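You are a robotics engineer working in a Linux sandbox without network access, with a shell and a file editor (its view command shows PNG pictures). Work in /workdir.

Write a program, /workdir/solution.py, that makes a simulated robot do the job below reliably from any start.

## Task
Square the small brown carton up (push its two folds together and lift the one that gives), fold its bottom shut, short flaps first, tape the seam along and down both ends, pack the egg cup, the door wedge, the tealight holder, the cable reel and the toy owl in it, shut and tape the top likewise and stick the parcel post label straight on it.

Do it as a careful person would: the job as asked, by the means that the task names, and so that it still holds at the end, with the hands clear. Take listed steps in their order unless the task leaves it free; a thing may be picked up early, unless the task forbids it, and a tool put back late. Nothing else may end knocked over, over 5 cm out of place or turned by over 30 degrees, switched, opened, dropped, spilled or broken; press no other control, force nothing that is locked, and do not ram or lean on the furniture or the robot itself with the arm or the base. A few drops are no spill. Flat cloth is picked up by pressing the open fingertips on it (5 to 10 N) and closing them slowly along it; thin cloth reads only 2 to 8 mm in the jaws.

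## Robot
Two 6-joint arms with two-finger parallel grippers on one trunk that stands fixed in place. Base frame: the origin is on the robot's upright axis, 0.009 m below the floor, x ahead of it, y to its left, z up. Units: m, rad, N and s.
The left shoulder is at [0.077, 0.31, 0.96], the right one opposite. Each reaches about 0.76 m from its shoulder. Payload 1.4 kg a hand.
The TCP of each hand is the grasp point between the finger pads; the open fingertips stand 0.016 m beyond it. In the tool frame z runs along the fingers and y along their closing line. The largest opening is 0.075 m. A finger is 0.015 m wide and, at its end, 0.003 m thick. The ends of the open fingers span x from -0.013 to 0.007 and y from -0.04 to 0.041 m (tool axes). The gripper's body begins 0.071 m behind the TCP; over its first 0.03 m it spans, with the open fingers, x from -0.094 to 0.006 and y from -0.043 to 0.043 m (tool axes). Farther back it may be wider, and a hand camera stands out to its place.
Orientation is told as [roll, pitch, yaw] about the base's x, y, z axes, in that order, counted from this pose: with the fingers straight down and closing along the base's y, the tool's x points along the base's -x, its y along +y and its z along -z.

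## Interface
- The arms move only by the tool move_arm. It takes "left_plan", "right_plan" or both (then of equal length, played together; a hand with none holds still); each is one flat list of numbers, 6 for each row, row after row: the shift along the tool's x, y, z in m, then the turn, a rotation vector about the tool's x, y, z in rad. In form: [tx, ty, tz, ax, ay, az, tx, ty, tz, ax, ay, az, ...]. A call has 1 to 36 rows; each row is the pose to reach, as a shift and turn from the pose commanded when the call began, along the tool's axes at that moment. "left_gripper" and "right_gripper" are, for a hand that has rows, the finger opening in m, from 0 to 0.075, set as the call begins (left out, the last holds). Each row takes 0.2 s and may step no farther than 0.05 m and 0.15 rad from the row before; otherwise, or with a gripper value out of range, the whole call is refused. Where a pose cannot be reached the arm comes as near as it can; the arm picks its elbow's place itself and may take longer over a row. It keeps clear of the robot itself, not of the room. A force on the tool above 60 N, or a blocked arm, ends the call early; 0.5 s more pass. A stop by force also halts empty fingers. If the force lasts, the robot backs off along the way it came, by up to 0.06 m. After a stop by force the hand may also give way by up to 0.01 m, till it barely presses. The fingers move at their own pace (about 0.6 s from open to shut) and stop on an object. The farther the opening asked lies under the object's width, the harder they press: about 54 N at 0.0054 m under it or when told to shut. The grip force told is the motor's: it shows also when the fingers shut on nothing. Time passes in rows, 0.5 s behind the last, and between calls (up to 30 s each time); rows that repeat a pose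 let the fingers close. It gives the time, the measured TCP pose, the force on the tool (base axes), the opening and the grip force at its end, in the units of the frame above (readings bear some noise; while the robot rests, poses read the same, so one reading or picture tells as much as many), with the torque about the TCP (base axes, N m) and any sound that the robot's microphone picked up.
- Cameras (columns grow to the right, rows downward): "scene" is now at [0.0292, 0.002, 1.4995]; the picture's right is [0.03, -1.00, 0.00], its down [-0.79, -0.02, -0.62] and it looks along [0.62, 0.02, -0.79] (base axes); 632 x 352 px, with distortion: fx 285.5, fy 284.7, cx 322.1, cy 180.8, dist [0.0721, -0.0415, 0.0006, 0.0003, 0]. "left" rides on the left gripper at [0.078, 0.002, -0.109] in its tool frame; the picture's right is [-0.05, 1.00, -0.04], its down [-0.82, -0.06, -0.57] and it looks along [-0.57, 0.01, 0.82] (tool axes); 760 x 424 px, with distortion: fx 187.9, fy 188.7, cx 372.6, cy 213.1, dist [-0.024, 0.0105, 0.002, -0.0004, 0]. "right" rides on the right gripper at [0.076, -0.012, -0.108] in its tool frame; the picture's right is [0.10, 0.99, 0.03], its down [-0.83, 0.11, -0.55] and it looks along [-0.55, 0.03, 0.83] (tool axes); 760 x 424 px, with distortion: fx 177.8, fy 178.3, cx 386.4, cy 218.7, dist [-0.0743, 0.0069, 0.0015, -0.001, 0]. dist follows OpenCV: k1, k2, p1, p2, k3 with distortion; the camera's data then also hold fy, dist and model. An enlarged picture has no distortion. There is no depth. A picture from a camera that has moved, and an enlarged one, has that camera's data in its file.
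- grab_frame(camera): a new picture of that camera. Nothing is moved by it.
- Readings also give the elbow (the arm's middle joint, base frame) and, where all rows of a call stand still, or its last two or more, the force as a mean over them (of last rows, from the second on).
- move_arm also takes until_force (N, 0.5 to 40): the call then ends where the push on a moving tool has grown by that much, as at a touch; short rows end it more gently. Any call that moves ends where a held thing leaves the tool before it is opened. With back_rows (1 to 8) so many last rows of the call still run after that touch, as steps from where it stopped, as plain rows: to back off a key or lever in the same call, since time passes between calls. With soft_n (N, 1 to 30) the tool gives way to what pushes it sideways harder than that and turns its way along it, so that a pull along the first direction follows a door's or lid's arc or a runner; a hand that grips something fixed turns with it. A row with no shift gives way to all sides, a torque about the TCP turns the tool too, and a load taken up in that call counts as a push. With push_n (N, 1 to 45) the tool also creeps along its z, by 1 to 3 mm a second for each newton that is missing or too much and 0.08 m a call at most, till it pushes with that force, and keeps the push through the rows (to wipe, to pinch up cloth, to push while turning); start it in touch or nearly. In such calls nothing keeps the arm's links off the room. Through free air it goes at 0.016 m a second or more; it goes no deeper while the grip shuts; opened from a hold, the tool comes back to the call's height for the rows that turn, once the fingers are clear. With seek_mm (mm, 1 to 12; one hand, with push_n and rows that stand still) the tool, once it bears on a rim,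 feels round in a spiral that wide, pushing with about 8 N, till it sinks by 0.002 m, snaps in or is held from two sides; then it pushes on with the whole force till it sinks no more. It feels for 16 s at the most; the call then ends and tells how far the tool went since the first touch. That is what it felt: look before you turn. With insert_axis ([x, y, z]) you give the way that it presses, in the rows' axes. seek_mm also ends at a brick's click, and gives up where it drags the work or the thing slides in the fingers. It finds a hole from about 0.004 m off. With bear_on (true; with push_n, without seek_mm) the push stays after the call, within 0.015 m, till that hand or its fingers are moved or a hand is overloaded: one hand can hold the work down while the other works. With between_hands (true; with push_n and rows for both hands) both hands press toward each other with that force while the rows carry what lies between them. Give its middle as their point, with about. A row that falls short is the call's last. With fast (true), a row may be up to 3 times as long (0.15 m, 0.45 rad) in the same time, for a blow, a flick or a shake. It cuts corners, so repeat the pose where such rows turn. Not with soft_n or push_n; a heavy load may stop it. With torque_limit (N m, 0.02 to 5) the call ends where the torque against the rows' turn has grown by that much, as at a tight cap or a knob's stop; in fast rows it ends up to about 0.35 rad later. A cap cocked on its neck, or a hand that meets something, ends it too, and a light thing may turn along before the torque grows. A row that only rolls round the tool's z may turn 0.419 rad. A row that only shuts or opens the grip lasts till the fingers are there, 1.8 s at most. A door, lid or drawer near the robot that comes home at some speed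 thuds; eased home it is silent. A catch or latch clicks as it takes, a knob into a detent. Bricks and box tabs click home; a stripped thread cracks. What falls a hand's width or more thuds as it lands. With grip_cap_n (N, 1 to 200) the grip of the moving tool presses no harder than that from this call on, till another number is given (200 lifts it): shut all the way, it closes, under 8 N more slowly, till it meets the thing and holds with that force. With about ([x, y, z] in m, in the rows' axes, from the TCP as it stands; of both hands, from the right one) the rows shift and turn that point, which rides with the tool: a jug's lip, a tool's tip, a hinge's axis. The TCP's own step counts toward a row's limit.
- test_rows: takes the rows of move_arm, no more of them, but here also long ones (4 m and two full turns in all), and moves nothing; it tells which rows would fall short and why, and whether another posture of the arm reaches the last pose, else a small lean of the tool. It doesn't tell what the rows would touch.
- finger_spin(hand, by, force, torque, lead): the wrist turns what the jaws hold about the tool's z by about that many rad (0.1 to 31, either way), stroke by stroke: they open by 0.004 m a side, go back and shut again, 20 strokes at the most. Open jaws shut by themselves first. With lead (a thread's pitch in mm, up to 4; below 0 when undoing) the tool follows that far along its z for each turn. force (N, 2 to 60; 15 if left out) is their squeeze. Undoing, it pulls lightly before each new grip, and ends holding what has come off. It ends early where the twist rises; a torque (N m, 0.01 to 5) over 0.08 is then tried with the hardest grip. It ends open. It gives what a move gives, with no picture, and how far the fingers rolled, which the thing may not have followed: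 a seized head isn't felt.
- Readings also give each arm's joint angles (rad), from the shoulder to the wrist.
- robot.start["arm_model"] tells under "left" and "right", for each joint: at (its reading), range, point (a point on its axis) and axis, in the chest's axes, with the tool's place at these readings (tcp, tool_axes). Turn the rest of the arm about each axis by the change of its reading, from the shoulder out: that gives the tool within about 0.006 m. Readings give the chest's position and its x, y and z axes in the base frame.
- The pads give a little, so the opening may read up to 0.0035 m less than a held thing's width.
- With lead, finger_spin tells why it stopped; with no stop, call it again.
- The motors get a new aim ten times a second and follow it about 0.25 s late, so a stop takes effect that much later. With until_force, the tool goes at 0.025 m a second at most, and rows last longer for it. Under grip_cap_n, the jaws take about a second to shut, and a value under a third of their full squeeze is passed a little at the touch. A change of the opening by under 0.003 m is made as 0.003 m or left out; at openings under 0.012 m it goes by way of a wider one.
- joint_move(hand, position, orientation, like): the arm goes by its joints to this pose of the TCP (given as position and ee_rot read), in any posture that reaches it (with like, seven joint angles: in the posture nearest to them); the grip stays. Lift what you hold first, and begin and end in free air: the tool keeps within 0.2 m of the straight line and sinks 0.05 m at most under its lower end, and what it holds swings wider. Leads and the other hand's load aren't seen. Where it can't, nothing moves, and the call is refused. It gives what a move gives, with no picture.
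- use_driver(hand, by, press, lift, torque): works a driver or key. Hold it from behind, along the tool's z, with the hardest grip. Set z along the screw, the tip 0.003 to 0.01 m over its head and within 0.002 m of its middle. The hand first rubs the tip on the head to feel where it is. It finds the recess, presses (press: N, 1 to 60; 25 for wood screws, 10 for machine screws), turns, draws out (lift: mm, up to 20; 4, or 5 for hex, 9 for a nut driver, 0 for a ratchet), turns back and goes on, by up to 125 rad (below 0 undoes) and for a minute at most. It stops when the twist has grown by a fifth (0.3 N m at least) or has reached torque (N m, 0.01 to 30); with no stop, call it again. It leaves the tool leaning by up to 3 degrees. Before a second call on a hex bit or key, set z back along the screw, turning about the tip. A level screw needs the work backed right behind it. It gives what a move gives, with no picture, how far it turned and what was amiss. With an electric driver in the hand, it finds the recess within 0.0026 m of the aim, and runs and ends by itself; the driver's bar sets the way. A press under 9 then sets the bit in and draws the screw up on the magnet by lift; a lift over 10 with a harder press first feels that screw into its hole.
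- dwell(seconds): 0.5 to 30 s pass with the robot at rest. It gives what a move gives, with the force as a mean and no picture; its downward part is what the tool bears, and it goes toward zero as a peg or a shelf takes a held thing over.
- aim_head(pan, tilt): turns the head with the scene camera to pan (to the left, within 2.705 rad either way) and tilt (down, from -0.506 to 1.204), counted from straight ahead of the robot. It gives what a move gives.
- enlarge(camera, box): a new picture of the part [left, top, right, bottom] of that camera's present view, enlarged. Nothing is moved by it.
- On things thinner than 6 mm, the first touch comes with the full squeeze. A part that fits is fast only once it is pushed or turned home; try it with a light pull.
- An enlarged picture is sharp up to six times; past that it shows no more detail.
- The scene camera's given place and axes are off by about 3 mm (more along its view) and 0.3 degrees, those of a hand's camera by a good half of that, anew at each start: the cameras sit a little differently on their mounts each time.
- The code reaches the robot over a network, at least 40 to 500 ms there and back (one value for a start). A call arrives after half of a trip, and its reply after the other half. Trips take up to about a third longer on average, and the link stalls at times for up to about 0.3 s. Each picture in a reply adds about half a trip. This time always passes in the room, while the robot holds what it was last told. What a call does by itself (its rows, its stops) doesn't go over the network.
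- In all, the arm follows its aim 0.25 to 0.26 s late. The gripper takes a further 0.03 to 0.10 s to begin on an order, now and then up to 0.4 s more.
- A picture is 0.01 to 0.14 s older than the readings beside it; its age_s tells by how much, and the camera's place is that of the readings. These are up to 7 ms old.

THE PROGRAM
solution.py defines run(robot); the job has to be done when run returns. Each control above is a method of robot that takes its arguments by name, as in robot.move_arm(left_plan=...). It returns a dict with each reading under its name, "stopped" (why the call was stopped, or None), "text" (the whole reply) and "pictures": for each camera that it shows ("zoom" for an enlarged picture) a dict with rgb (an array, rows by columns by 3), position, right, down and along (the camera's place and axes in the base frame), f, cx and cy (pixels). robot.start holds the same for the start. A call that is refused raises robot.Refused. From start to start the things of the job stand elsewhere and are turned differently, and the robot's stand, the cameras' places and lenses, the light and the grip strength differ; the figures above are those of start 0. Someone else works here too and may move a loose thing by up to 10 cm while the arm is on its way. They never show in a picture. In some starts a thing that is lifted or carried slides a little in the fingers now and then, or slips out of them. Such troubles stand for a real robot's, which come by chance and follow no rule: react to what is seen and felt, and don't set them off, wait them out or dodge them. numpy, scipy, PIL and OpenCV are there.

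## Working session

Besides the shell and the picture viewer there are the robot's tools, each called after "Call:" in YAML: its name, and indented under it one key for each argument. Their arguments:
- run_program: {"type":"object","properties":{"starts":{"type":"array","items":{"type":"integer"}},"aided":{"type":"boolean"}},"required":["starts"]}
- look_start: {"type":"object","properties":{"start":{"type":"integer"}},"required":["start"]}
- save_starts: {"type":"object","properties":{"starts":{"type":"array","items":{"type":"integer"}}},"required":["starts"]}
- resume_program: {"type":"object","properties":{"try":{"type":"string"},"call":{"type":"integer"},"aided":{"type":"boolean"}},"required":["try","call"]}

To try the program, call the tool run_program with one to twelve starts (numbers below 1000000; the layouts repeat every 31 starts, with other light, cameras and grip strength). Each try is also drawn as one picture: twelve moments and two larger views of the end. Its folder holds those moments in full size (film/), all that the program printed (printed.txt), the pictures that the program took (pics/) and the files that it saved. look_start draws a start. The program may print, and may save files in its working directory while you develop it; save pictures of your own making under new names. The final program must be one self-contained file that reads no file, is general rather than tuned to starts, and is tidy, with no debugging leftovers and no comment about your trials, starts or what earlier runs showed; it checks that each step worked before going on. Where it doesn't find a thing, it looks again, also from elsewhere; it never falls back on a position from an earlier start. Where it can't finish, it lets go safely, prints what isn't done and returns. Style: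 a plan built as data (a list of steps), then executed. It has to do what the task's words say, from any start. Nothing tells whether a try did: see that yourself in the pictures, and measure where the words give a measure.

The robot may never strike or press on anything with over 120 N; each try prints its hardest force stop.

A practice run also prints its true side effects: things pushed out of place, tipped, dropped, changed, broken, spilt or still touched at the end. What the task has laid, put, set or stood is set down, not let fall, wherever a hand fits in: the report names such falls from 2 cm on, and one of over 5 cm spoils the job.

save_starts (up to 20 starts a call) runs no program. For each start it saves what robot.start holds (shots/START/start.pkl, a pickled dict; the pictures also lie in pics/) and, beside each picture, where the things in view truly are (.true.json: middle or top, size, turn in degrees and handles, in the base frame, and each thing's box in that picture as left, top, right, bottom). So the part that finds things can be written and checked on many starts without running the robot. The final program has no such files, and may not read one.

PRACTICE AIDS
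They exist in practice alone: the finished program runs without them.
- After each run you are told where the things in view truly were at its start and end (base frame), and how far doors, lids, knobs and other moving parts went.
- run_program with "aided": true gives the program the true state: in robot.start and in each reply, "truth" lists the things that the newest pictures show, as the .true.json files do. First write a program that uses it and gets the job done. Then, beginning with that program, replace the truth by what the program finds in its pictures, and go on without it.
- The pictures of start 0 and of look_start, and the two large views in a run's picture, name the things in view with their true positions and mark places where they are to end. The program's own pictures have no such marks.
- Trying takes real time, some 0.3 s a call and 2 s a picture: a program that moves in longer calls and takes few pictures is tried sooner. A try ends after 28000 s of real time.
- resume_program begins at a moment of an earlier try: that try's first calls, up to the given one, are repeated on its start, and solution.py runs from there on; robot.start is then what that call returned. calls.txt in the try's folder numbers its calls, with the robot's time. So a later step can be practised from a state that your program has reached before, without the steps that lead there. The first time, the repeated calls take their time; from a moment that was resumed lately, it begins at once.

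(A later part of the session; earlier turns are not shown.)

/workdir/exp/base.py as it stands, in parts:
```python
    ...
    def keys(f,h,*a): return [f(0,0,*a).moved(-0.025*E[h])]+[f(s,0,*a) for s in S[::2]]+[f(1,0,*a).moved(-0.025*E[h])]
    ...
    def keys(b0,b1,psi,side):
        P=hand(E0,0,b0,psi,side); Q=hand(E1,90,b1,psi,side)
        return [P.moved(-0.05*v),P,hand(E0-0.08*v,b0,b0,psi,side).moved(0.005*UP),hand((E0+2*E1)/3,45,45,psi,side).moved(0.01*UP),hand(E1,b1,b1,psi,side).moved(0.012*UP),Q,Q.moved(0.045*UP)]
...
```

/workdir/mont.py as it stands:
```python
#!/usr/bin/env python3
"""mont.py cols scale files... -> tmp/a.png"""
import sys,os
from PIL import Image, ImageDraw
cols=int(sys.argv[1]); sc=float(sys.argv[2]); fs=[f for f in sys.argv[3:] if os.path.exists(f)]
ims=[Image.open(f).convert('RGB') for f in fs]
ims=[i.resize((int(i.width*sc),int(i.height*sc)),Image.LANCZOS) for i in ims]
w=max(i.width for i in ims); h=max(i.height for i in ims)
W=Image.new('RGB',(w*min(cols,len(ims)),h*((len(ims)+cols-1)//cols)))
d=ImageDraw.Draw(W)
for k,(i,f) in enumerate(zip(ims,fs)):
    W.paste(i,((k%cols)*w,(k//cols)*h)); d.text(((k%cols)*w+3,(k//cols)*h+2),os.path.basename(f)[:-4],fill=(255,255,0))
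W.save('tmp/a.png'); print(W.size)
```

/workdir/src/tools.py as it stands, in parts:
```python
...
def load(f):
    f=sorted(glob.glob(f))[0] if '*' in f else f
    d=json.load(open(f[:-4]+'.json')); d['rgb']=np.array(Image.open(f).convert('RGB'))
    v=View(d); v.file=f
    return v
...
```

```bash
cd /workdir && cat exp/base.py; for i in 8 9 10 11 12 13; do echo "#### e$i"; cat exp/e$i.py; done; cat mk lg zs build.py src/fake.py
```

```text
ROLLER=vec(.235,-.033,0)
GUN_BALLS=np.array([[x,0,0,.021] for x in (-.045,-.015,.015,.05)]+[[.129+.028*math.cos(a),.0265+.028*math.sin(a),0,.033] for a in np.arange(6)*math.pi/3]+[[.19,-.015,-.005,.026],[.225,-.025,.012,.02],[.225,-.025,-.012,.02]])
def gun_boxes(G): return [Box(G*Pose([.005,0,0]),(.066,.013,.018)),Box(G*Pose([.125,.0265,0]),(.057,.053,.029)),Box(G*Pose([.21,-.015,0]),(.04,.032,.029))]
def gun_at(roller,d,al):
    n=np.cross(UP,d); x=rot(n,al)@-UP; R=np.column_stack([x,np.cross(n,x),n]); return Pose(roller-R@ROLLER,R)
def grasp(phi,rev,gx):
    z=vec(math.sin(phi),0,-math.cos(phi)); return Pose([gx,0,-0.006],axes(z,[1 if rev else -1,0,0]))
def tip(p,z,x):
    R=axes(z,x); return Pose(p-0.016*R[:,2],R)
def tbox(t,extra=0): return Box(Pose(vec(*t['centre'])+[0,0,extra/2],rot(UP,t['yaw']*DEG)),vec(*t['size'])/2+[0,0,extra/2])
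def true_gun(g):
    t=g.T['blue tape gun']; return Pose(t['handles'][0],rot(UP,t['yaw']*DEG))
def hold(g,K):
    if K is None: g.payload['right']=(0,np.zeros(3)); g.held['right']=None
    else: g.payload['right']=(5.2,K.local([.1,.01,0])); g.held['right']=np.c_[K.local(GUN_BALLS[:,:3]),GUN_BALLS[:,3]]; g.obstacles.pop('gun',None)
def begin(robot):
    g=Rig(robot)
    for h in HANDS: g.jump(h,PARK[h])
    g.call('aim_head',pan=-0.3,tilt=1.0); v=g.look('scene'); g.wide=v
    c=g.T['carton']; zt=c['centre'][2]-0.00175
    x0=np.r_[(vec(*c['centre'])+0.075*heading(c['yaw']*DEG))[:2],zt,c['yaw']*DEG]
    C=flat_carton(*x0)
    g.obstacles['table']=[Box(Pose([0.7,0,zt-0.3]),(.6,1.2,.3))]
    g.obstacles['things']=[Box(Pose([0.7,0,zt]),(.6,1.2,.08))]
    g.obstacles['back']=[Box(Pose([0.9,0,zt]),(.2,1.2,.3))]
    for h in HANDS: calibrate(g,h,C,zt)
    del g.obstacles['things']
    for n,e in (('label feeder',0),('order tray',0.04)):
        if n in g.T: g.obstacles[n]=[tbox(g.T[n],e)]
    if 'blue tape gun' in g.T: g.obstacles['gun']=gun_boxes(true_gun(g))
    g.zt=zt; g.C=C
    checkpoint(g,g,'calibrated')
    return g
def again(robot,run,n):
    g=restore(run,n); g.robot=robot; return g
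def peek(g,P,half=0.25):
    v=zoom_at(g,'scene',P,g.wide.K[0,0]*half,g.wide); v.pose=v.pose.moved(getattr(g,'bias',0)); return v
def regrip_gun(g):
    G=true_gun(g); K=grasp(10*DEG,0,0.02)
    g.travel('right',(G*K).back(0.08),0.06); g.move({'right':G*K},step=0.015,rest=1); g.grip('right',0,5,grip_cap_n=200); hold(g,K)
    G2=Pose([0.37,-0.60,G.p[2]],rot(UP,-116*DEG))
    g.move({'right':[(G*K).moved(0.03*UP),(G2*K).moved(0.03*UP)]},step=0.02); g.move({'right':G2*K},step=0.01); hold(g,None); g.move({'right':G2*K},rest=2)
    g.grip('right',0.06); g.move({'right':(G2*K).back(0.08)}); g.obstacles['gun']=gun_boxes(G2)
    g.look('right'); log(G2,g.T['blue tape gun'])
    g.G2=G2
def take_gun(g):
    G2=g.G2; K=g.K=grasp(5*DEG,1,0.03)
    g.travel('right',(G2*K).back(0.08),0.06); g.move({'right':G2*K},step=0.015,rest=1); g.grip('right',0,5,grip_cap_n=200); hold(g,K)
    g.move({'right':(G2*K).moved(0.08*UP)},step=0.015,rest=1)
def choose(g,hand,options,opening=0.0,ignore=('carton','arm'),what=''):
    """options: (cost, poses, value)"""
    n=len(options[0][1]); q,slack=g.arm[hand].inverse([p for o in options for p in o[1]])
    room=g.room(hand,q,opening,ignore).reshape(-1,n).min(1); slack=slack.reshape(-1,n).min(1)
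    score=np.minimum(slack/0.25,1)+np.minimum(room/0.02,1)-np.array([o[0] for o in options])-10*(slack<0.02)
    i=int(score.argmax()); log('choose',what,hand,options[i][2],'slack %.2f room %.3f'%(slack[i],room[i])); return options[i][2]
def locate(g,C,tag=''):
    v=peek(g,C.pose.p,0.42)
    def make(x):
        c=Carton(Pose(C.pose.p+vec(x[0],x[1],0),rotv([x[4],x[5],x[2]])@C.pose.R),C.corner+x[3],C.flaps+x[6:].reshape(2,4))
        B=c.panels(); dz=(g.zt-min(b.pose.p[2]-np.abs(b.pose.R[2])@b.half for b in B))*UP
        c.pose=c.pose.moved(dz)
        for b in B: b.pose.p+=dz
        return c,B
    x,s=fit_outline([v],g.zt,lambda x:make(x)[1],np.r_[.02,.02,.15,.15,.01,.01,[.1]*8],(0.07,0.04,0.02,0.01,0.005))
    c=make(x)[0]; g.C=c; g.obstacles['carton']=c.panels()
    log('locate',tag,c.pose.p,'yaw %.1f corner %.1f'%(bearing(c.pose.R[:,0])/DEG,c.corner/DEG),np.round(c.flaps/DEG).ravel(),'%.2f'%s,'| front',c.panels()[9].pose.p,g.T['carton']['centre'],g.T['carton']['yaw'],angles(g))
    return c
def square(g):
    u,v=g.C.pose.R[:,0],g.C.pose.R[:,2]; O=vec(*g.C.pose.p[:2],g.zt)-0.185*u
    def L(a,psi,tilt):
        d=rot(UP,psi*DEG)@u; return tip(O-(0.003+0.007*math.sin(psi*DEG))*u+0.002*UP,leaning(d,(tilt+max(0,a-90)/45*(60-tilt))*DEG),np.cross(d,UP))
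    def R(a,psi):
        d=rot(UP,-psi*DEG)@-u; return tip(O+(0.223+0.15*math.cos(a*DEG)+a*0.00005)*u+(0.15*math.sin(a*DEG)+max(0,a-60)*0.00012)*UP,leaning(d,(35+a*0.1)*DEG),np.cross(UP,d))
    ign=('carton','arm','table')
    pl=choose(g,'left',[(abs(p)/100+abs(t-40)/40,[L(2,p,t).moved(-0.012*u),L(135,p,t)],(p,t)) for p in range(0,41,10) for t in (30,35,40,45)],0,ign)
    pr=choose(g,'right',[(abs(p)/100,[R(2,p).moved(0.012*u),R(2,p).moved(0.05*UP),R(45,p),R(90,p),R(135,p)],(p,)) for p in range(0,41,10)],0.01,ign)
    l0,r0=L(2,*pl),R(2,*pr)
    g.travel('left',l0.moved(-0.012*u+0.04*UP),0); g.travel('right',r0.moved(0.012*u+0.04*UP),0.01)
    g.move({'left':[l0.moved(-0.012*u),Aim(l0.moved(-0.012*u),-2.5*UP),Aim(l0.moved(0.01*u),-2.5*UP)],'right':[r0.moved(0.012*u),Aim(r0.moved(0.012*u),-2*UP),Aim(r0.moved(-0.012*u),-2*UP)]},step=0.008,rest=1)
    g.move({'left':Aim(l0,6*u-9*UP),'right':Aim(r0,-7*u-3*UP)},step=0.008,rest=2)
    def show(t): a,b=(g.pose(h).at(0,0,0.016)-O for h in HANDS); log('>>',t,angles(g),np.round([a@u,a[2],b@u,b[2],norm(b-a)],4),np.round([g.force(h)@u for h in HANDS],1))
    def go(seq): g.move({'left':[Aim(L(a,*pl),0.8*f*u-(9 if a<60 else 4)*UP) for a,f in seq],'right':[Aim(R(a,*pr),-f*u) for a,f in seq]},step=0.01,rest=2); show(seq[-1])
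    g.look('scene'); show('squeeze')
    go([(6,10),(10,13),(12,17)]); go([(20,13),(30,9),(40,6),(50,4)])
    if g.T['left wall']['now']<20: raise Failed('flat')
    go([(a,2) for a in range(60,81,10)])
    for T in (1,30,60):
        go([(a,1) for a in range(80,131,10)]+[(135,1.5)])
        for _ in range(max(1,T//30)): g.call('dwell',seconds=min(T,30))
        go([(a,0) for a in range(130,89,-10)])
        P=g.aim['right']; g.move({'right':P.moved(0.07*u)},rest=3); show('free')
    g.move({'left':g.aim['left'].moved(-0.02*u+0.03*UP)})
    g.C=Carton(Pose(O+0.11*u+0.0785*UP,g.C.pose.R),90*DEG); locate(g,g.C)
def turn(g,angle,goal,driver='left',height=0.0,yaw=0.0,F=5):
    """about the long axis, near side up for angle>0; ends with its middle at goal"""
    C=g.C; u=C.pose.R[:,0]*np.sign(-C.pose.R[1,0]); v=np.cross(UP,u); S=np.linspace(0,1,9 if abs(angle)<2 else 17)
    corners=np.vstack([b.corners() for b in C.panels()])-C.pose.p; E={'left':u,'right':-u}
    def carton(s,lift=0.012):
        R=rot(UP,yaw*s)@rot(-u,angle*s); p=C.pose.p+s*(goal-C.pose.p); p[2]=g.zt-(corners@R.T)[:,2].min()+lift
        return Pose(p,R)
    def drive(s,lift,spin,t0,t1):
        e=E[driver]; x=rot(-u,spin*DEG)@-UP; t=(t0+s*(t1-t0))*DEG
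        return carton(s,lift)*tip(-e*(0.1135+0.006*abs(math.sin(t)))+height*UP,e*math.cos(t)+x*math.sin(t),x)
    def pivot(s,lift,az,tilt,roll):
        e=E[OTHER[driver]]; z=leaning(heading(az*DEG+yaw*s),tilt*DEG); R=axes(z,rot(z,roll*DEG)@-UP)
        en=rot(UP,yaw*s)@e
        return tip(carton(s,lift).at(-e*0.1135+height*UP)-R[:,0]*0.005*np.sign(R[:,0]@en)-R[:,1]*0.002*np.sign(R[:,1]@en),z,R[:,0])
    def keys(f,h,*a): return [f(0,0,*a).moved(-0.025*E[h])]+[f(s,0,*a) for s in S[::2]]+[f(1,0,*a).moved(-0.025*E[h])]
    pd=choose(g,driver,[((abs(a)+abs(b)+abs(a-b))/400,keys(drive,driver,sp,a,b),(sp,a,b)) for sp in range(-180,180,15) for a in (-35,-18,0,18,35) for b in (-35,-18,0,18,35)],0.045)
    o=OTHER[driver]; opts=[]; B=np.vstack([Arm.FINGER[2:],Arm.FINGER[2:]*[1,-1,1,1],Arm.HAND])
    for a in itertools.product(range(-150,151,15),(40,55,70,85),range(-90,91,30)):
        P=pivot(0,0,*a)
        if ((P.at(B[:,:3])-C.pose.p)@E[o]+B[:,3]).max()<-0.1135: opts.append((1-P.R[:,2]@E[o],keys(pivot,o,*a),a))
    pp=choose(g,o,opts)
    grip=lambda h,s,lift=0.012: drive(s,lift,*pd) if h==driver else pivot(s,lift,*pp)
    e=lambda h,s: rot(UP,yaw*s)@E[h]
    for h in HANDS: g.travel(h,grip(h,0,0).moved(-0.025*E[h]),0.045*(h==driver))
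    g.move({h:[grip(h,0,0).moved(0.003*E[h]),Aim(grip(h,0,0),F*E[h])] for h in HANDS},step=0.008,rest=2)
    g.look('left'); g.look('right')
    for part in S[:,None]:
        g.move({h:[Aim(grip(h,s),F*e(h,s)+0.5*UP) for s in part] for h in HANDS},step=0.012,turn=0.08,rest=1); peek(g,C.pose.p,0.42); log(angles(g),[g.force(h) for h in HANDS],g.T['carton']['tilt'],g.T['carton']['centre'],[g.pose(h).p-g.aim[h].p for h in HANDS])
    g.move({h:Aim(grip(h,1,0),F*e(h,1)) for h in HANDS},step=0.005,rest=1)
    g.move({h:[grip(h,1,0),grip(h,1,0).moved(-0.025*e(h,1))] for h in HANDS},step=0.008)
    end=carton(1,0); locate(g,Carton(Pose(end.p,end.R@C.pose.R),C.corner,C.flaps),'turned')

def slide(g,goal):
    C=g.C.pose; d=unit((C.p-g.arm['right'].base)*[1,1,0]); v=C.R[:,2]
    a=tip(C.p+0.005*UP,leaning(v,20*DEG),-v); b=goal.pose*C.inv()*a
    g.travel('right',a.moved(0.04*UP),0.075); g.move({'right':[a,Aim(a,-6*UP)]},step=0.01,rest=1)
    g.move({'right':Aim(b,-6*UP)},step=0.012,turn=0.05,rest=1); g.move({'right':[b,b.moved(0.05*UP)]},step=0.015)
    g.travel('right',PARK['right'])
    x0=np.r_[goal.pose.p[:2],g.zt,bearing(goal.pose.R[:,0])]; v=peek(g,goal.pose.p,0.4)
    x,s=fit_outline([v],g.zt,lambda x:flat_carton(*(x0+x)).panels(),vec(.02,.02,1e-6,.1),(0.06,0.02,0.008,0.004))
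    g.C=flat_carton(*(x0+x)); log('slid',x,s,g.C.panels()[9].pose.p,g.T['carton']['centre'])
    g.bias=vec(*g.T['carton']['centre'])-g.C.panels()[9].pose.p; g.C.pose=g.C.pose.moved(g.bias)
def state(g,tag=''):
    c=g.T['carton']; log('>>',tag,angles(g),c['centre'],c['yaw'],c['tilt'],*[np.round(g.force(h),1) for h in HANDS])
def stand(g,goal):
    C=g.C; u,v=C.pose.R[:,0],C.pose.R[:,2]; E0=C.pose.p+0.1262*v-0.0785*UP; E1=vec(*goal[:2],g.zt)-0.0785*v
    def hand(E,th,b,psi,side,off=0):
        f=-v*math.cos(b*DEG)+UP*math.sin(b*DEG); z=-f*math.cos(psi*DEG)+u*math.sin(psi*DEG)
        return Pose(E+rot(-u,th*DEG)@(-0.234*v+(0.1553+off)*UP),axes(z,side*u))
    def keys(b0,b1,psi,side):
        P=hand(E0,0,b0,psi,side); Q=hand(E1,90,b1,psi,side)
        return [P.moved(-0.05*v),P,hand(E0-0.08*v,b0,b0,psi,side).moved(0.005*UP),hand((E0+2*E1)/3,45,45,psi,side).moved(0.01*UP),hand(E1,b1,b1,psi,side).moved(0.012*UP),Q,Q.moved(0.045*UP)]
    best=None
    for h in HANDS:
        o=[(b0/100+(90-b1)/100+abs(psi)/200,keys(b0,b1,psi,side),(b0,b1,psi,side)) for b0 in (0,12,25) for b1 in (60,65,70,80) for psi in range(-50,51,10) for side in (1,-1) if psi*side<=20]
        p=choose(g,h,o,0.04); K=keys(*p); q,s=g.arm[h].inverse(K); sc=min(s.min()/0.25,1)+min(g.room(h,q,0.04,('carton','arm')).min()/0.02,1)
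        if best is None or sc>best[0]: best=(sc,h,p)
    _,h,p=best; K=keys(*p)
    g.travel(OTHER[h],PARK[OTHER[h]]); g.travel(h,K[0],0.05); g.move({h:K[1]},step=0.015,rest=1)
    g.move({h:[K[1]]*6},{h:0},grip_cap_n=25); state(g,g.width(h))
    g.move({h:K[2:5]},step=0.015,turn=0.08,rest=3); peek(g,C.pose.p,0.5); state(g,g.width(h))
    g.move({h:K[4].moved(-0.012*UP)},step=0.005,rest=1); g.grip(h,0.05); peek(g,C.pose.p,0.5); state(g)
    g.move({h:[hand(E1,t,*p[1:]) for t in np.linspace(p[1],90,5)]},step=0.01,rest=2); peek(g,C.pose.p,0.5); state(g)
    g.move({h:K[-1]},step=0.015); state(g)
    g.C=Carton(Pose(vec(*goal[:2],g.zt+0.126),rot(-u,90*DEG)@C.pose.R),C.corner); g.obstacles['carton']=g.C.panels()
    g.travel(h,PARK[h]); locate(g,g.C)
def with_flaps(C,end,d):
    f=C.flaps.copy()
    for i,a in d.items(): f[end,i]=a*DEG
    return Carton(C.pose,C.corner,f)
def on_flap(C,end,i,a,r=0.058,along=0.0,gap=0.0):
    b=with_flaps(C,end,{i:a}).panels()[3*i+1+end]
    return b.pose.at(along,-(0.00175+0.006+gap),(2*end-1)*(r-0.0378)),b.pose.R[:,1]
def fold(g,end,I,A,along=0.0,r=0.058):
    C=g.C; sc=lambda a: with_flaps(C,end,{j:a for j in I.values()}).panels()
    W,_=steer(g,{h:[touching(*on_flap(C,end,i,a,r,along),sc(a)) for a in A] for h,i in I.items()})
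    def P(h,a,gap=0,F=0):
        k=np.interp(a,A,range(len(A))); j=min(int(k),len(A)-2); R=W[h][j].toward(W[h][j+1],k-j).R
        p,n=on_flap(C,end,I[h],a,r,along,gap); return Aim(Pose(p-R@TIP,R),F*n)
    return P
def view_pose(g,hand,target,eye,other=None):
    arm=g.arm[hand]; Q=np.random.default_rng(1).uniform([-1.4,-.5,.6,-1.4,-1.4,-1.9],[1.4,1.5,2.8,1.4,1.4,1.9],(60000,6))
    p,R=arm.chain(Q)[:2]; c=p+R@vec(.078,0,-.109); a=R@vec(-.57,0,.82); f=R@unit(vec(-.15,0,1))
    cost=norm(c-eye)/0.1+3*(1-(unit(target-c)*f).sum(1))*3
    i=np.argsort(cost)[:300]; r=g.room(hand,Q[i]); i=i[r>0.05][0]; log('view',c[i],eye,cost[i]); return arm.forward(Q[i])
#### e8
def run(robot):
    g=again(robot,'026',106); C=g.C
    pk=lambda: peek(g,C.pose.p+0.05*UP,0.42)
    def go(A,gap=0,F=4): g.move({h:[P(h,a,gap,F) for a in A] for h in I},step=0.012,rest=2); state(g,A[-1])
    I={'left':0,'right':1}; P=fold(g,0,I,[0,30,60,90,120,150])
    for h in HANDS: g.travel(h,P(h,0,0.015),0)
    go([0],0,0); go([15,30,45,60,75,90]); go([105,120,135]); go([150]); g.call('dwell',seconds=20); go([135,120,100,80],0.005,0)
    C.flaps[0,:2]=90*DEG; g.obstacles['carton']=C.panels(); g.move({h:g.aim[h].moved(0.08*UP) for h in HANDS})
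    for h in HANDS: g.travel(h,PARK[h])
    C=locate(g,C); checkpoint(g,g,'short')
    if min(g.T[n+' bottom flap']['now'] for n in HANDS)<85 and robot.start['truth']: return
    I={'left':3,'right':2}
    P=fold(g,0,I,[0,22,45,68,90],r=0.06)
    for h in HANDS: g.travel(h,P(h,0,0.015),0)
    go([0],0,0);go([15],F=6); pk(); go([30],F=6); go([45,60],F=6); pk(); go([75,90],F=7); pk(); go([90],F=10)
    g.call('dwell',seconds=30)
    for F in (6,4,2): go([90],F=F)
    go([70,50,35],0.005,0); pk(); state(g)
    C.flaps[0]=vec(90,90,50,50)*DEG; g.obstacles['carton']=C.panels(); g.move({h:g.aim[h].moved(0.04*UP) for h in HANDS})
    for h in HANDS: g.travel(h,PARK[h])
    locate(g,C)
    checkpoint(g,g,'long')
#### e9
def run(robot):
    g=again(robot,'031',141); C=g.C; C.pose=Pose([0.359,-0.18,C.pose.p[2]],C.pose.R); C.corner=88*DEG; C.flaps[0]=vec(95,93,8,53)*DEG; C=locate(g,C)
    pk=lambda: peek(g,C.pose.p+0.05*UP,0.42); v=-C.pose.R[:,1]; log(v)
    A=[8,25,45,68,90]; sc=lambda a: with_flaps(C,0,{2:90,3:90}).panels()
    def pt(a):
        b=with_flaps(C,0,{2:a}).panels()[7]; e=b.pose.at(0.04,0,-0.0378); w=np.clip((a-40)/40,0,1)
        return (1-w)*(e+0.026*v-0.008*UP)+w*on_flap(C,0,2,a,0.055,0.04)[0]
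    S=[]
    for a in A:
        s=touching(pt(a),-UP,sc(a)); s.cost+=(a<50)*20*(TURNS[:,:,2]@unit(v+UP)+0.1)**2; S.append(s)
    pl=on_flap(C,0,3,90,0.06,0.05)[0]
    W,_=steer(g,{'right':S,'left':[touching(pl,-UP,with_flaps(C,0,{2:a,3:90}).panels()) for a in A]}); log(W)
    RL=W['left'][0].R; L=lambda a,gap=0: Pose(on_flap(C,0,3,a,0.06,0.05,gap)[0]-RL@TIP,RL)
    g.travel('left',L(53,0.015),0); g.move({'left':[L(53),Aim(L(70),-3*UP),Aim(L(90),-15*UP)]},step=0.01); state(g)
    g.obstacles['carton']=with_flaps(C,0,{3:90}).panels()
    g.travel('right',W['right'][0].moved(0.03*UP+0.01*v),0); g.move({'right':W['right'][0]},step=0.01); pk(); state(g)
    for k,f in enumerate([unit(v+UP)*6,unit(v+UP)*6,unit(.4*v+UP)*6,UP*8]):
        g.move({'right':Aim(W['right'][k+1],-f),'left':Aim(W['left'][k+1],-15*UP)},step=0.01,rest=1); pk(); state(g)
    g.call('dwell',seconds=30)
    g.move({h:[W[h][-1],W[h][-1].moved(0.07*UP)] for h in HANDS},step=0.015)
    C.flaps[0,2:]=53*DEG; g.obstacles['carton']=C.panels()
    for h in HANDS: g.travel(h,PARK[h])
    locate(g,C); checkpoint(g,g,'long')
    take_gun(g); g.look('right'); checkpoint(g,g,'gun')
#### e10
def run(robot):
    g=again(robot,'032',162); take_gun(g); C=g.C; K=g.K
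    u=unit(C.pose.R[:,0]*[1,1,0]); d=-u; v=np.cross(UP,u); M=C.pose.p+0.0523*UP
    w=heading(-70*DEG)
    def R(s,z,al,F=(0,0)): return Aim(gun_at(M+s*d+z*UP,d,al*DEG)*K,F[0]*d+F[1]*UP,K.local(ROLLER))
    def L(z,F=0): return Aim(tip(M+0.05*d+z*UP,leaning(w,45*DEG),-w),-F*UP)
    g.travel('left',L(0.07),0.06); g.move({'left':[L(0.045),L(0.03,10),L(0.002,18),L(0.002,24)]},step=0.01,rest=1); state(g)
    g.obstacles['carton']=with_flaps(C,0,{2:90,3:90}).panels()
    A=-0.1135-0.0125
    def show(tag):
        p=(g.pose('right')*K.inv()).at(ROLLER)-M; peek(g,M-0.07*d,0.3); log('>>',tag,np.round([p@d,p@v,p[2]],4),g.force('right')); log(g.T['blue tape gun'],g.pose('right')*K.inv()); state(g)
    g.travel('right',R(A-0.025,-0.05,-25)); show('ready'); checkpoint(g,g,'ready')
    g.move({'right':[R(A,-0.05,-25),R(A,-0.05,-25,(6,0))]},step=0.008,rest=3); show('press')
    g.move({'right':R(A,-0.02,-25,(6,0))},step=0.008,rest=2); show('up')
    g.move({'right':R(A,0.0,-25,(2,0))},step=0.008,rest=2); show('up')
    g.move({'right':R(A,0.04,-25)},step=0.008,rest=2); show('above')
    g.move({'right':R(-0.09,0.04,-10)},step=0.008,rest=2); show('over'); g.look('left')
#### e11
def run(robot):
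    g=again(robot,'035',170); C=g.C; K=g.K
    u=unit(C.pose.R[:,0]*[1,1,0]); d=-u; v=np.cross(UP,u); M=C.pose.p+0.0523*UP
    def R(s,z,al,F=(0,0)): return Aim(gun_at(M+s*d+z*UP,d,al*DEG)*K,F[0]*d+F[1]*UP,K.local(ROLLER))
    A=-0.1135-0.0125
    def show(tag,c=0):
        p=(g.pose('right')*K.inv()).at(ROLLER)-M; peek(g,M+c*d,0.36); state(g,(tag,np.round([p@d,p@v,p[2]],4)))
    go=lambda *p,**k: g.move({'right':list(p)},step=0.008,turn=0.06,rest=2)
    go(R(A,-0.055,-25),R(A,-0.055,-25,(4,0)),R(A,-0.01,-25,(4,0)),R(A+0.003,0.005,-25,(2,0)),R(A+0.01,0.02,-20),R(-0.104,0.018,-10)); show('over')
    go(R(-0.104,0.0125,0),R(-0.104,0.0125,0,(0,-8))); show('down')
    go(R(-0.02,0.0125,0,(0,-8))); show('mid'); checkpoint(g,g,'mid')
    L=Pose(g.aim['left'].p,g.aim['left'].R); g.move({'left':[L,L.moved(0.03*UP+0.03*d)]},step=0.01); show('free')
    g.travel('left',view_pose(g,'left',M+0.12*d-0.03*UP,M+0.36*d+0.12*v+0.12*UP)); g.look('left')
    go(R(0.04,0.0125,20,(0,-8)),R(0.10,0.0125,48,(0,-8))); show('end',0.05); g.look('left'); checkpoint(g,g,'end')
    go(R(0.112,0.0125,50,(0,-2)),R(0.122,0.009,50),R(-A,0,50),R(-A-0.004,-0.025,52)); show('B',0.08); g.look('left')
    go(R(-A-0.008,-0.055,52)); show('B',0.08); g.look('left'); checkpoint(g,g,'B')
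    go(R(-A,-0.055,25)); show('cut',0.08); g.look('left')
    go(R(-A+0.03,-0.065,20)); show('off',0.08); g.look('left')
#### e12
def run(robot):
    g=again(robot,'036',185); C=g.C; K=g.K
    u=unit(C.pose.R[:,0]*[1,1,0]); d=-u; v=np.cross(UP,u); M=C.pose.p+0.0523*UP
    def R(s,z,al,F=(0,0)): return Aim(gun_at(M+s*d+z*UP,d,al*DEG)*K,F[0]*d+F[1]*UP,K.local(ROLLER))
    B=0.1135+0.0125; lv=g.look('left')
    def show(tag,c=0.1):
        p=(g.pose('right')*K.inv()).at(ROLLER)-M; peek(g,M+c*d,0.25); zoom_at(g,'left',M+0.12*d-0.02*UP,110,lv); state(g,(tag,np.round([p@d,p@v,p[2]],4)))
    go=lambda *p,**k: g.move({'right':list(p)},step=0.008,turn=0.06,rest=2)
    go(R(0.105,0.0125,52,(0,-6)),R(0.112,0.0125,52,(0,-2)),R(0.125,0.012,52),R(B+0.01,0.003,52)); show('out')
    go(R(B+0.012,-0.025,52)); show('B1')
    go(R(B+0.012,-0.055,52)); show('B2'); checkpoint(g,g,'B')
    go(R(B-0.004,-0.055,55)); show('touch')
    go(R(B+0.004,-0.055,30)); show('30')
    go(R(B+0.008,-0.055,10)); show('10')
    go(R(B+0.008,-0.07,10)); show('pull')
    go(R(B+0.04,-0.07,10)); show('off')
    go(R(B+0.04,0.05,10)); show('up')
#### e13
def run(robot):
    g=again(robot,'037',213); C=g.C; K=g.K
    d=LEFT; v=AHEAD; M=vec(.363,-.212,.9235)
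    def R(s,z,al,F=(0,0),t=0): return Aim(gun_at(M+s*d+z*UP+t*v,d,al*DEG)*K,F[0]*d+F[1]*UP,K.local(ROLLER))
    g.travel('left',view_pose(g,'left',M,M+0.25*d+0.16*v+0.2*UP)); lv=g.look('left')
    def show(tag,c=0,pic=1):
        p=(g.pose('right')*K.inv()).at(ROLLER)-M
        if pic: peek(g,M+c*d,0.3); zoom_at(g,'left',M,90,lv)
        log('>>',tag,np.round([p@d,p@v,p[2]],4),np.round(g.force('right'),1))
    go=lambda *p,**k: g.move({'right':list(p)},step=0.012,turn=0.08,rest=2)
    def strip(s0,s1,t,F): go(R(s0,0.04,0,t=t)); go(R(s0,0.0125,0,t=t),R(s0,0.0125,0,(0,-F),t)); go(R(s1,0.0125,0,(1,-F),t)); show(('strip',t,F),pic=0)
    go(R(0.1,0.06,0))
    strip(-0.08,-0.03,0.012,6)
    for z in (0.03,0.05,0.07,0.09,0.11,0.14): go(R(-0.03,z,0,t=0.012)); show(('up',z),pic=z in(0.07,0.14))
    strip(-0.08,-0.03,-0.04,6)
    for al in (-30,-45,-60): go(R(-0.03,0.0125,al,(0,-5),-0.04)); show(('tilt',al),pic=al==-60)
    go(R(-0.03,0.04,-50,t=-0.04)); show('lift'); go(R(-0.03,0.14,-20,t=-0.04)); show('lift',pic=0)
    strip(0.0,0.03,0.03,1.5); go(R(0.06,0.0125,0,(1,-2.5),.03)); show(2.5,pic=0); go(R(0.09,0.0125,0,(1,-3.5),.03)); show(3.5,pic=0)
    go(R(0.09,0.14,-10,t=0.03)); go(R(-0.16,0.14,-10)); show('end')
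#!/bin/bash
cd /workdir; ./build.py kin rig see calib touch dev exp/base.py exp/$1.py
#!/bin/bash
# lg [run] : the log without plain calls
d=$(ls -d runs/${1:-}* | tail -1); echo $d; grep -v '^#[0-9]* [a-z_]* t=\|^     [lr] ' $d/log.txt | cut -c1-${2:-260}
#!/usr/bin/env python3
"""zs run cols width [first last]: sheet of the run's pictures (zooms only unless ALL=1)"""
import sys,os; sys.path.insert(0,'/workdir/src')
from tools import *
os.system('rm -f tmp/a.png'); a=sys.argv; run=a[1] if a[1]!='-' else os.path.basename(sorted(glob.glob('runs/*'))[-1])
vs=[v for v in views(run) if (v.zoom or os.environ.get('ALL')) and (len(a)<5 or int(a[4])<=v.n<=int(a[5]))]
w=int(a[3]); ims=[]
for v in vs:
    im=cv2.resize(v.rgb,(w,w*v.h//v.w),interpolation=cv2.INTER_AREA); cv2.putText(im,str(v.n),(2,12),0,.45,(255,255,0)); ims.append(im)
sheet(ims,int(a[2])); print(len(ims))
#!/usr/bin/env python3
"""usage: build.py part1 part2 ... -> solution.py (parts from src/ or a path); lines with '# LOCAL' are dropped"""
import sys,os
out=[]
for n in sys.argv[1:]:
    p=n if os.path.exists(n) and n.endswith('.py') else f'src/{n}.py'
    out.append(''.join(l for l in open(p) if '# LOCAL' not in l).strip('\n')+'\n')
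open('solution.py','w').write('\n\n'.join(out))
compile(open('solution.py').read(),'solution.py','exec')
"""dry run of solution.py with a kinematic stand-in: python3 src/fake.py run n"""
import sys,os,runpy,pickle,glob,time
sys.path.insert(0,'/workdir/src')
import tools
from tools import *
class Fake:
    class Refused(Exception): pass
    def __init__(s,run,n):
        rs=[r for r in recs(run) if r['n']<=n and 'left_position' in r]; s.now=dict(rs[-1]); s.now['truth']=[]; s.now['text']='clock'; s.now['stopped']=None
        s.start=dict(s.now,pictures=start(6)['pictures']); s.t=0
    def __getattr__(s,name):
        def f(**k):
            if name in('grab_frame','enlarge'): return dict(text='',pictures={'zoom' if name=='enlarge' else k['camera']:s.start['pictures'][k['camera']]})
            s.now=dict(s.now)
            if name=='move_arm':
                rig=sys._getframe(1).f_locals['self']
                for h in HANDS:
                    if h+'_plan' in k:
                        r=k[h+'_plan'][-6:]; p=rig.sent[h]*Pose(r[:3],rotv(r[3:])); q=ARM[h].inverse([p])[0][0]; d=ARM[h].side
                        s.now[h+'_position']=list(p.p); s.now[h+'_ee_rot']=list(to_rpy(p.R)); s.now[h+'_joint angles']=[d*q[0],q[1],0,q[2],q[3],math.pi/2-d*q[4],-d*q[5]]
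                        s.now[h+'_gripper_width']=k.get(h+'_gripper',s.now[h+'_gripper_width']); n=len(k[h+'_plan'])/30
                s.t+=n+.7
            return s.now
        return f
os.makedirs('/workdir/tmp/fake',exist_ok=True); os.chdir('/workdir/tmp/fake')
G=runpy.run_path('/workdir/solution.py'); g=G['run'].__globals__
def _loc(gg,C,tag=''): gg.C=C; gg.obstacles['carton']=C.panels(); return C
g['locate']=_loc
r=Fake(sys.argv[1],int(sys.argv[2])); t=time.time()
try: G['run'](r)
finally: os.system("grep -v '^#[0-9]* [a-z_]* t=\\|^     [lr] \\|^>>' log.txt | cut -c1-220"); print('sim %.0f s, cpu %.0f s'%(r.t,time.time()-t))
```

View /workdir/runs/004_start0/pics/004_zoom.png

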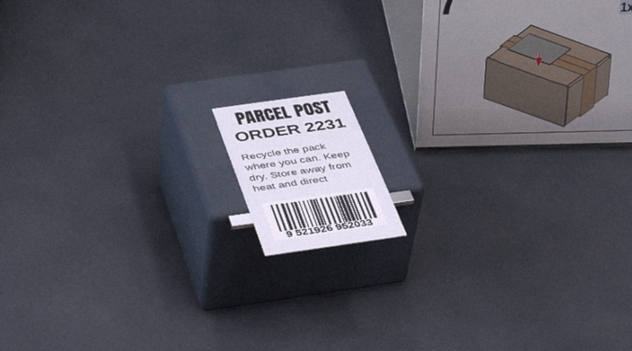

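View /workdir/start0/pics/000_scene.png

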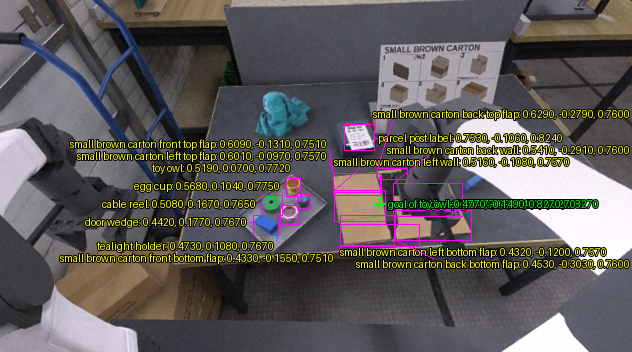

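```bash
cd /workdir && ls runs runs/004_start0 runs/004_start0/pics runs/003*/pics runs/038_start6 runs/038_start6/film; cat src/tools.py; cat shots/6/pics/*scene*.true.json | python3 -c "
import json,sys
d=json.load(sys.stdin)
for t in (d if isinstance(d,list) else d.get('things',d)): print(t)" | cut -c1-260
```

```text
runs:
003_start0
004_start0
005_start0
006_start0
007_start2
007_start3
007_start4
007_start6
007_start7
007_start9
008_start6
009_start6
010_start3
011_start3
012_start3
013_start3
014_start3
015_start3
016_start0
016_start18
016_start3
016_start6
017_start6
018_start6
019_start6
020_start6
021_start6
022_start6
023_start6
024_start6
025_start6
026_start6
027_start6
028_start6
029_start6
030_start6
031_start6
032_start6
033_start6
034_start6
035_start6
036_start6
037_start6
038_start6

runs/003_start0/pics:
000_left.json
000_left.png
000_right.json
000_right.png
000_scene.json
000_scene.png

runs/004_start0:
calls.txt
film
film.png
pics
printed.txt
solution.py

runs/004_start0/pics:
000_left.json
000_left.png
000_right.json
000_right.png
000_scene.json
000_scene.png
002_scene.json
002_scene.png
003_zoom.json
003_zoom.png
004_zoom.json
004_zoom.png
005_zoom.json
005_zoom.png
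006_zoom.json
006_zoom.png
007_zoom.json
007_zoom.png

runs/038_start6:
calls.txt
film
film.png
log.txt
pics
printed.txt
rec.pkl
solution.py

runs/038_start6/film:
00_638s.png
01_638s.png
02_673s.png
03_673s.png
04_673s.png
05_673s.png
06_710s.png
07_710s.png
08_710s.png
09_710s.png
10_734s.png
11_734s.png
"""offline helpers"""
import sys, json, glob, pickle, os, time
sys.path.insert(0,'/workdir/src')
from rig import *
from PIL import Image
np.set_printoptions(precision=4,suppress=True,linewidth=170)
Pose.__repr__ = lambda s: '[%.4f %.4f %.4f | %.1f %.1f %.1f]' % (*s.p, *np.degrees(to_rpy(s.R)))
ARM={h:Arm(h) for h in HANDS}
def load(f):
    f=sorted(glob.glob(f))[0] if '*' in f else f
    d=json.load(open(f[:-4]+'.json')); d['rgb']=np.array(Image.open(f).convert('RGB'))
    v=View(d); v.file=f
    return v
def ortho(v,frame,x0,x1,y0,y1,res,grid=None):
    xs=np.arange(x0,x1,res); ys=np.arange(y1,y0,-res)
    X,Y=np.meshgrid(xs,ys)
    uv=v.project(frame.at(np.stack([X,Y,0*X],-1))).astype(np.float32)
    im=cv2.remap(v.rgb,uv[...,0],uv[...,1],cv2.INTER_CUBIC)
    if grid:
        o=im.copy()
        for x in np.arange(np.ceil(x0/grid),x1/grid):
            c=int(round((x*grid-x0)/res)); cv2.line(o,(c,0),(c,im.shape[0]),(255,255,255),1); cv2.putText(im,'%d'%round(x*grid*1000),(c+1,10),0,0.33,(255,255,0))
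        for y in np.arange(np.ceil(y0/grid),y1/grid):
            c=int(round((y1-y*grid)/res)); cv2.line(o,(0,c),(im.shape[1],c),(255,255,255),1); cv2.putText(im,'%d'%round(y*grid*1000),(1,c-1),0,0.33,(255,255,0))
        im=(0.8*im+0.2*o).astype(np.uint8)
    return im
def save(im,f='/workdir/tmp/a.png'): Image.fromarray(im).save(f)
def sheet(ims,cols,f='/workdir/tmp/a.png',scale=1):
    ims=[cv2.resize(i,None,fx=scale,fy=scale,interpolation=cv2.INTER_AREA) if scale!=1 else i for i in ims]
    h=max(i.shape[0] for i in ims); w=max(i.shape[1] for i in ims)
    W=np.zeros((h*((len(ims)+cols-1)//cols),w*min(cols,len(ims)),3),np.uint8)
    for k,i in enumerate(ims): W[k//cols*h:k//cols*h+i.shape[0],k%cols*w:k%cols*w+i.shape[1]]=i if i.ndim==3 else i[...,None]
    save(W,f)
def rundir(run): return sorted(glob.glob('/workdir/runs/%s*'%run if 'start' not in run else '/workdir/runs/'+run))[0]
def recs(run):
    out=[]
    with open(rundir(run)+'/rec.pkl','rb') as f:
        while True:
            try: out.append(pickle.load(f))
            except EOFError: return out
def short(n): return n.replace('small brown carton ', '').replace('small brown ', '')
def views(run):
    """all pictures of a run, with .n (call), .cam, .now (readings), .T (truth so far)"""
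    fs=[f for f in sorted(glob.glob(rundir(run)+'/pics/*.png'),key=lambda f:int(os.path.basename(f).split('_')[0])) if not os.path.basename(f).startswith('000')]
    rs=recs(run); k=sum(r['name'] in('grab_frame','enlarge') for r in rs)
    out=[];now=None;T={}
    metas=[(f,json.load(open(f[:-4]+'.json'))) for f in fs]; i=0
    for r in rs:
        if 'left_position' in r: now=r
        for t in r.get('truth',[]): T[short(t['name'])]=dict(t,n=r['n'])
        if r['name'] in('grab_frame','enlarge'):
            c=list(r['cams'].values())[0]
            j=next((j for j in range(i,len(metas)) if abs(metas[j][1]['f']-c['f'])<.01 and abs(metas[j][1]['cx']-c['cx'])<.01 and np.allclose(metas[j][1]['position'],c['position'],atol=1e-5)),None)
            if j is None: continue
            i=j+1
            v=load(metas[j][0]); v.n=r['n']; v.cam=r['args']['camera']; v.now=now; v.T=dict(T); v.zoom=r['name']=='enlarge'
            if v.cam in HANDS and now:
                v.mount=P(now,v.cam).inv()*v.pose; v.q=ARM[v.cam].joints(now[v.cam+'_joint angles']); v.pose=ARM[v.cam].forward(v.q+r['offset'][v.cam])*v.mount
            if now: v.arms=arms_of(now,r['offset'])
            out.append(v)
    return out
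def P(r,h): return Pose(r[h+'_position'],from_rpy(r[h+'_ee_rot']))
def start(n): return pickle.load(open(f'/workdir/shots/{n}/start.pkl','rb'))
def truth(n):
    T={}
    for f in glob.glob(f'/workdir/shots/{n}/pics/*.true.json'):
        for t in json.load(open(f))['things']: T[short(t['name'])]=t
    return T
from see import *
def arms_of(now,off=None):
    b=[ARM[h].balls(ARM[h].joints(now[h+'_joint angles'])+(0 if off is None else off[h]),now[h+'_gripper_width']) for h in HANDS]
    return np.vstack([x[0] for x in b]),np.concatenate([x[1] for x in b])
def draw(v,boxes,im=None,col=(255,0,0)):
    im=v.rgb.copy() if im is None else im
    o,p,n=outline(v,boxes,0.004)
    if len(o):
      for u in v.project(on_boxes(boxes,o,p)): cv2.circle(im,(int(round(u[0])),int(round(u[1]))),0,col,-1)
    return im
{'name': 'small brown carton', 'centre': [0.425, -0.142, 0.747], 'size': [0.22, 0.101, 0.004], 'yaw': -108.0, 'tilt': 0, 'foot_top_z': [0.745, 0.748]}
{'name': 'egg cup', 'centre': [0.553, 0.073, 0.771], 'size': [0.048, 0.048, 0.045], 'yaw': -117.0, 'tilt': 0, 'foot_top_z': [0.749, 0.794], 'box': [299, 147, 315, 168]}
{'name': 'small brown carton inside', 'top': [0.382, -0.128, 0.823], 'size': [0.208, 0.138], 'yaw': -108.0}
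{'name': 'door wedge', 'centre': [0.495, 0.215, 0.765], 'size': [0.081, 0.034, 0.032], 'yaw': -164.0, 'tilt': 0, 'foot_top_z': [0.749, 0.781], 'box': [249, 157, 266, 187]}
{'name': 'tealight holder', 'centre': [0.479, 0.135, 0.765], 'size': [0.058, 0.058, 0.033], 'yaw': 154.0, 'tilt': 0, 'foot_top_z': [0.749, 0.781], 'box': [273, 168, 294, 188]}
{'name': 'cable reel', 'centre': [0.552, 0.139, 0.762], 'size': [0.048, 0.048, 0.027], 'yaw': 97.0, 'tilt': 0, 'foot_top_z': [0.749, 0.776], 'box': [277, 150, 294, 168]}
{'name': 'toy owl', 'centre': [0.485, 0.058, 0.77], 'size': [0.042, 0.042, 0.042], 'yaw': -80.0, 'tilt': 0, 'foot_top_z': [0.749, 0.791], 'box': [303, 169, 317, 186]}
{'name': 'parcel post label', 'centre': [0.663, -0.077, 0.82], 'size': [0.076, 0.114, 0.0], 'yaw': -96.0, 'tilt': 0, 'foot_top_z': [0.819, 0.821], 'box': [344, 107, 372, 138]}
{'name': 'small brown carton left bottom flap', 'centre': [0.354, -0.083, 0.753], 'handles': [[0.319, -0.096, 0.754]], 'moves': 'turns', 'axis': [-0.3, -0.95, 0.03], 'pivot': [0.391, -0.094, 0.753], 'now': 0.0, 'shut_open': [90.0, 0.0], 'box': [327, 204, 387, 
{'name': 'small brown carton front bottom flap', 'centre': [0.34, -0.115, 0.747], 'handles': [[0.322, -0.072, 0.747]], 'moves': 'turns', 'axis': [0.3, 0.95, 0.0], 'pivot': [0.376, -0.126, 0.747], 'now': 0.0, 'shut_open': [90.0, 0.0], 'box': [327, 224, 406, 259
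{'name': 'small brown carton left wall', 'centre': [0.435, -0.108, 0.753], 'moves': 'turns', 'axis': [-0.95, 0.3, 0.0], 'pivot': [0.413, -0.18, 0.754], 'now': 2.0, 'shut_open': [90.0, 0.0], 'box': [335, 178, 396, 222]}
{'name': 'small brown carton back bottom flap', 'centre': [0.295, -0.258, 0.756], 'handles': [[0.256, -0.283, 0.756]], 'moves': 'turns', 'axis': [-0.3, -0.95, 0.0], 'pivot': [0.331, -0.269, 0.756], 'now': 0.0, 'shut_open': [90.0, 0.0], 'box': [382, 223, 474, 2
{'name': 'small brown carton back wall', 'centre': [0.379, -0.285, 0.756], 'moves': 'turns', 'axis': [-0.95, 0.3, 0.0], 'pivot': [0.346, -0.389, 0.754], 'now': 178.0, 'shut_open': [90.0, 0.0], 'box': [387, 192, 480, 255]}
{'name': 'small brown carton right bottom flap', 'centre': [0.288, -0.292, 0.749], 'handles': [[0.267, -0.261, 0.748]], 'moves': 'turns', 'axis': [0.3, 0.95, -0.03], 'pivot': [0.324, -0.304, 0.749], 'now': -0.0, 'shut_open': [90.0, 0.0]}
{'name': 'small brown carton left top flap', 'centre': [0.516, -0.134, 0.753], 'handles': [[0.544, -0.143, 0.753]], 'moves': 'turns', 'axis': [0.3, 0.95, -0.03], 'pivot': [0.48, -0.122, 0.753], 'now': 0.0, 'shut_open': [90.0, 0.0], 'box': [348, 159, 396, 193]}
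{'name': 'small brown carton front top flap', 'centre': [0.509, -0.168, 0.747], 'handles': [[0.538, -0.177, 0.747]], 'moves': 'turns', 'axis': [-0.3, -0.95, 0.0], 'pivot': [0.473, -0.157, 0.747], 'now': 0.0, 'shut_open': [90.0, 0.0]}
```

```bash
cd /workdir && ./mont.py 2 1 runs/004_start0/pics/003_zoom.png runs/004_start0/pics/005_zoom.png runs/004_start0/pics/006_zoom.png runs/004_start0/pics/007_zoom.png; python3 -c "
import json
d=json.load(open('shots/0/pics/000_scene.true.json'))
print(d.keys())
for k,v in d.items():
    if k!='things': print(k,v)
for t in d['things']:
    if 'carton' not in t['name']: print(t)
"
```

```text
(1264, 702)
dict_keys(['time_s', 'things'])
time_s 0.0
{'name': 'egg cup', 'centre': [0.568, 0.104, 0.775], 'size': [0.045, 0.045, 0.045], 'yaw': 25.0, 'tilt': 0, 'foot_top_z': [0.753, 0.797], 'box': [286, 178, 300, 196]}
{'name': 'door wedge', 'centre': [0.442, 0.177, 0.767], 'size': [0.074, 0.031, 0.03], 'yaw': 55.0, 'tilt': 0, 'foot_top_z': [0.753, 0.782], 'box': [253, 215, 278, 235]}
{'name': 'tealight holder', 'centre': [0.473, 0.108, 0.767], 'size': [0.055, 0.055, 0.03], 'yaw': -14.0, 'tilt': 0, 'foot_top_z': [0.753, 0.782], 'box': [280, 205, 299, 224]}
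{'name': 'cable reel', 'centre': [0.508, 0.167, 0.765], 'size': [0.056, 0.056, 0.025], 'yaw': -167.0, 'tilt': 0, 'foot_top_z': [0.753, 0.778], 'box': [262, 195, 282, 215]}
{'name': 'toy owl', 'centre': [0.519, 0.07, 0.772], 'size': [0.038, 0.038, 0.038], 'yaw': 157.0, 'tilt': 0, 'foot_top_z': [0.753, 0.791], 'box': [297, 194, 310, 208]}
{'name': 'parcel post label', 'centre': [0.753, -0.106, 0.824], 'size': [0.076, 0.114, 0.0], 'yaw': -77.0, 'tilt': 0, 'foot_top_z': [0.823, 0.825], 'box': [344, 124, 374, 150]}
```

View /workdir/tmp/a.png

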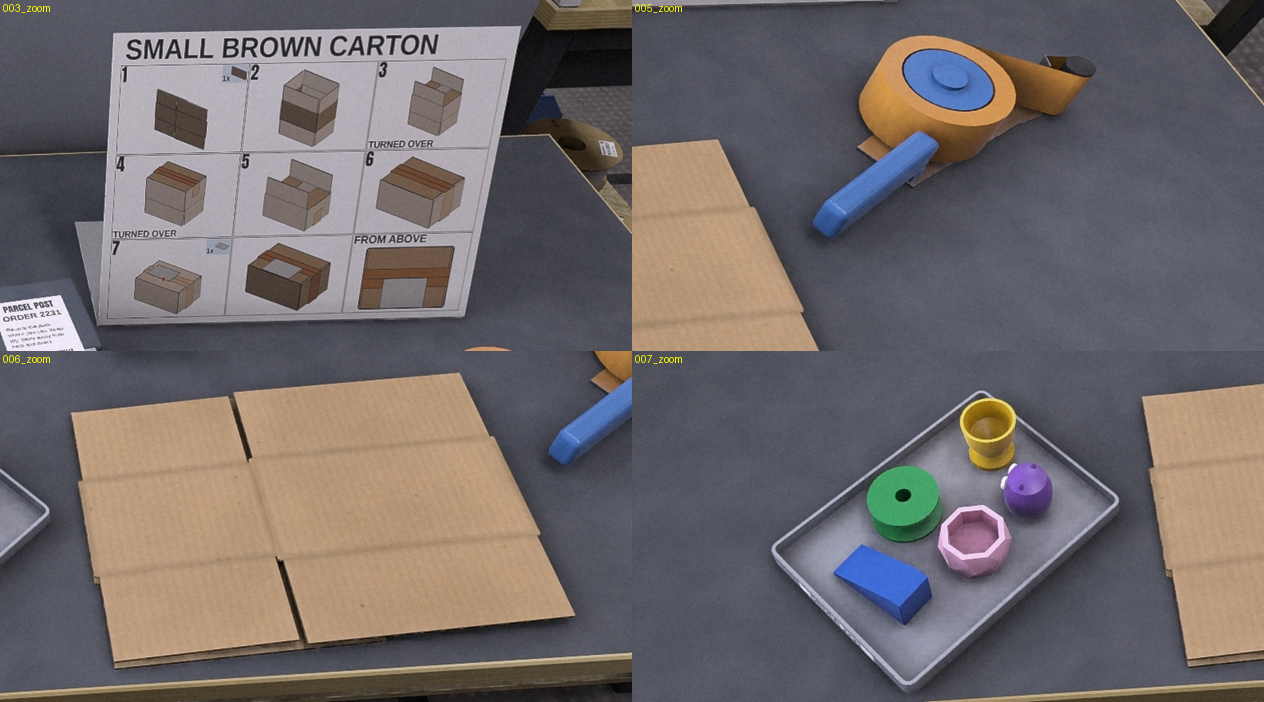

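```bash
cd /workdir && ./lg 038 200 | head -50; cat runs/038_start6/printed.txt | head; tail -3 runs/038_start6/calls.txt | cut -c1-200; ls runs/037_start6/ck_*
```

```text
runs/038_start6
view [0.4742 0.0517 1.0614] [0.523  0.038  1.1235] 1.238754220493087
     !! heard: rip
     !! heard: rip
>> ('strip', 0.012, 6) [-0.0243  0.0087  0.0119] [ 2.6  0.9 -8.5]
>> ('up', 0.03) [-0.0261  0.0191  0.0363] [-2.3 -0.6  1.1]
>> ('up', 0.05) [-0.0268  0.0192  0.058 ] [-1.  -0.3 -0.2]
>> ('up', 0.07) [-0.026   0.0194  0.0792] [-1.  -0.4 -0.3]
>> ('up', 0.09) [-0.0267  0.0198  0.0986] [-1.2 -0.4 -0.1]
     !! heard: snap
>> ('up', 0.11) [-0.0281  0.02    0.1188] [-1.  -0.3 -0.4]
>> ('up', 0.14) [-0.0284  0.0206  0.1491] [-0.9 -0.2 -0.5]
>> ('strip', -0.04, 6) [-0.0239 -0.0441  0.0099] [ 2.   0.7 -7.7]
>> ('tilt', -30) [-0.0304 -0.0406  0.0117] [-1.6 -1.3 -2.7]
>> ('tilt', -45) [-0.035  -0.0389  0.0109] [-0.2 -0.5 -3.4]
>> ('tilt', -60) [-0.049  -0.0238  0.0134] [-0.9  1.4 -5.2]
>> lift [-0.0302 -0.0393  0.0411] [ 2.2  3.5 -2.9]
>> lift [-0.0313 -0.0351  0.146 ] [ 3.8  2.4 -5.5]
>> ('strip', 0.03, 1.5) [0.0381 0.0288 0.0131] [-0.4  0.  -0.8]
>> 2.5 [0.0691 0.0285 0.0127] [-0.4  0.  -1.7]
>> 3.5 [0.0973 0.0289 0.013 ] [-1.1 -0.1 -1.9]
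>> end [-0.1593  0.0012  0.1424] [-2.4 -0.7  2. ]
248 733.8 s move_arm
249 734.0 s enlarge
250 734.3 s enlarge
runs/037_start6/ck_195.pkl
```

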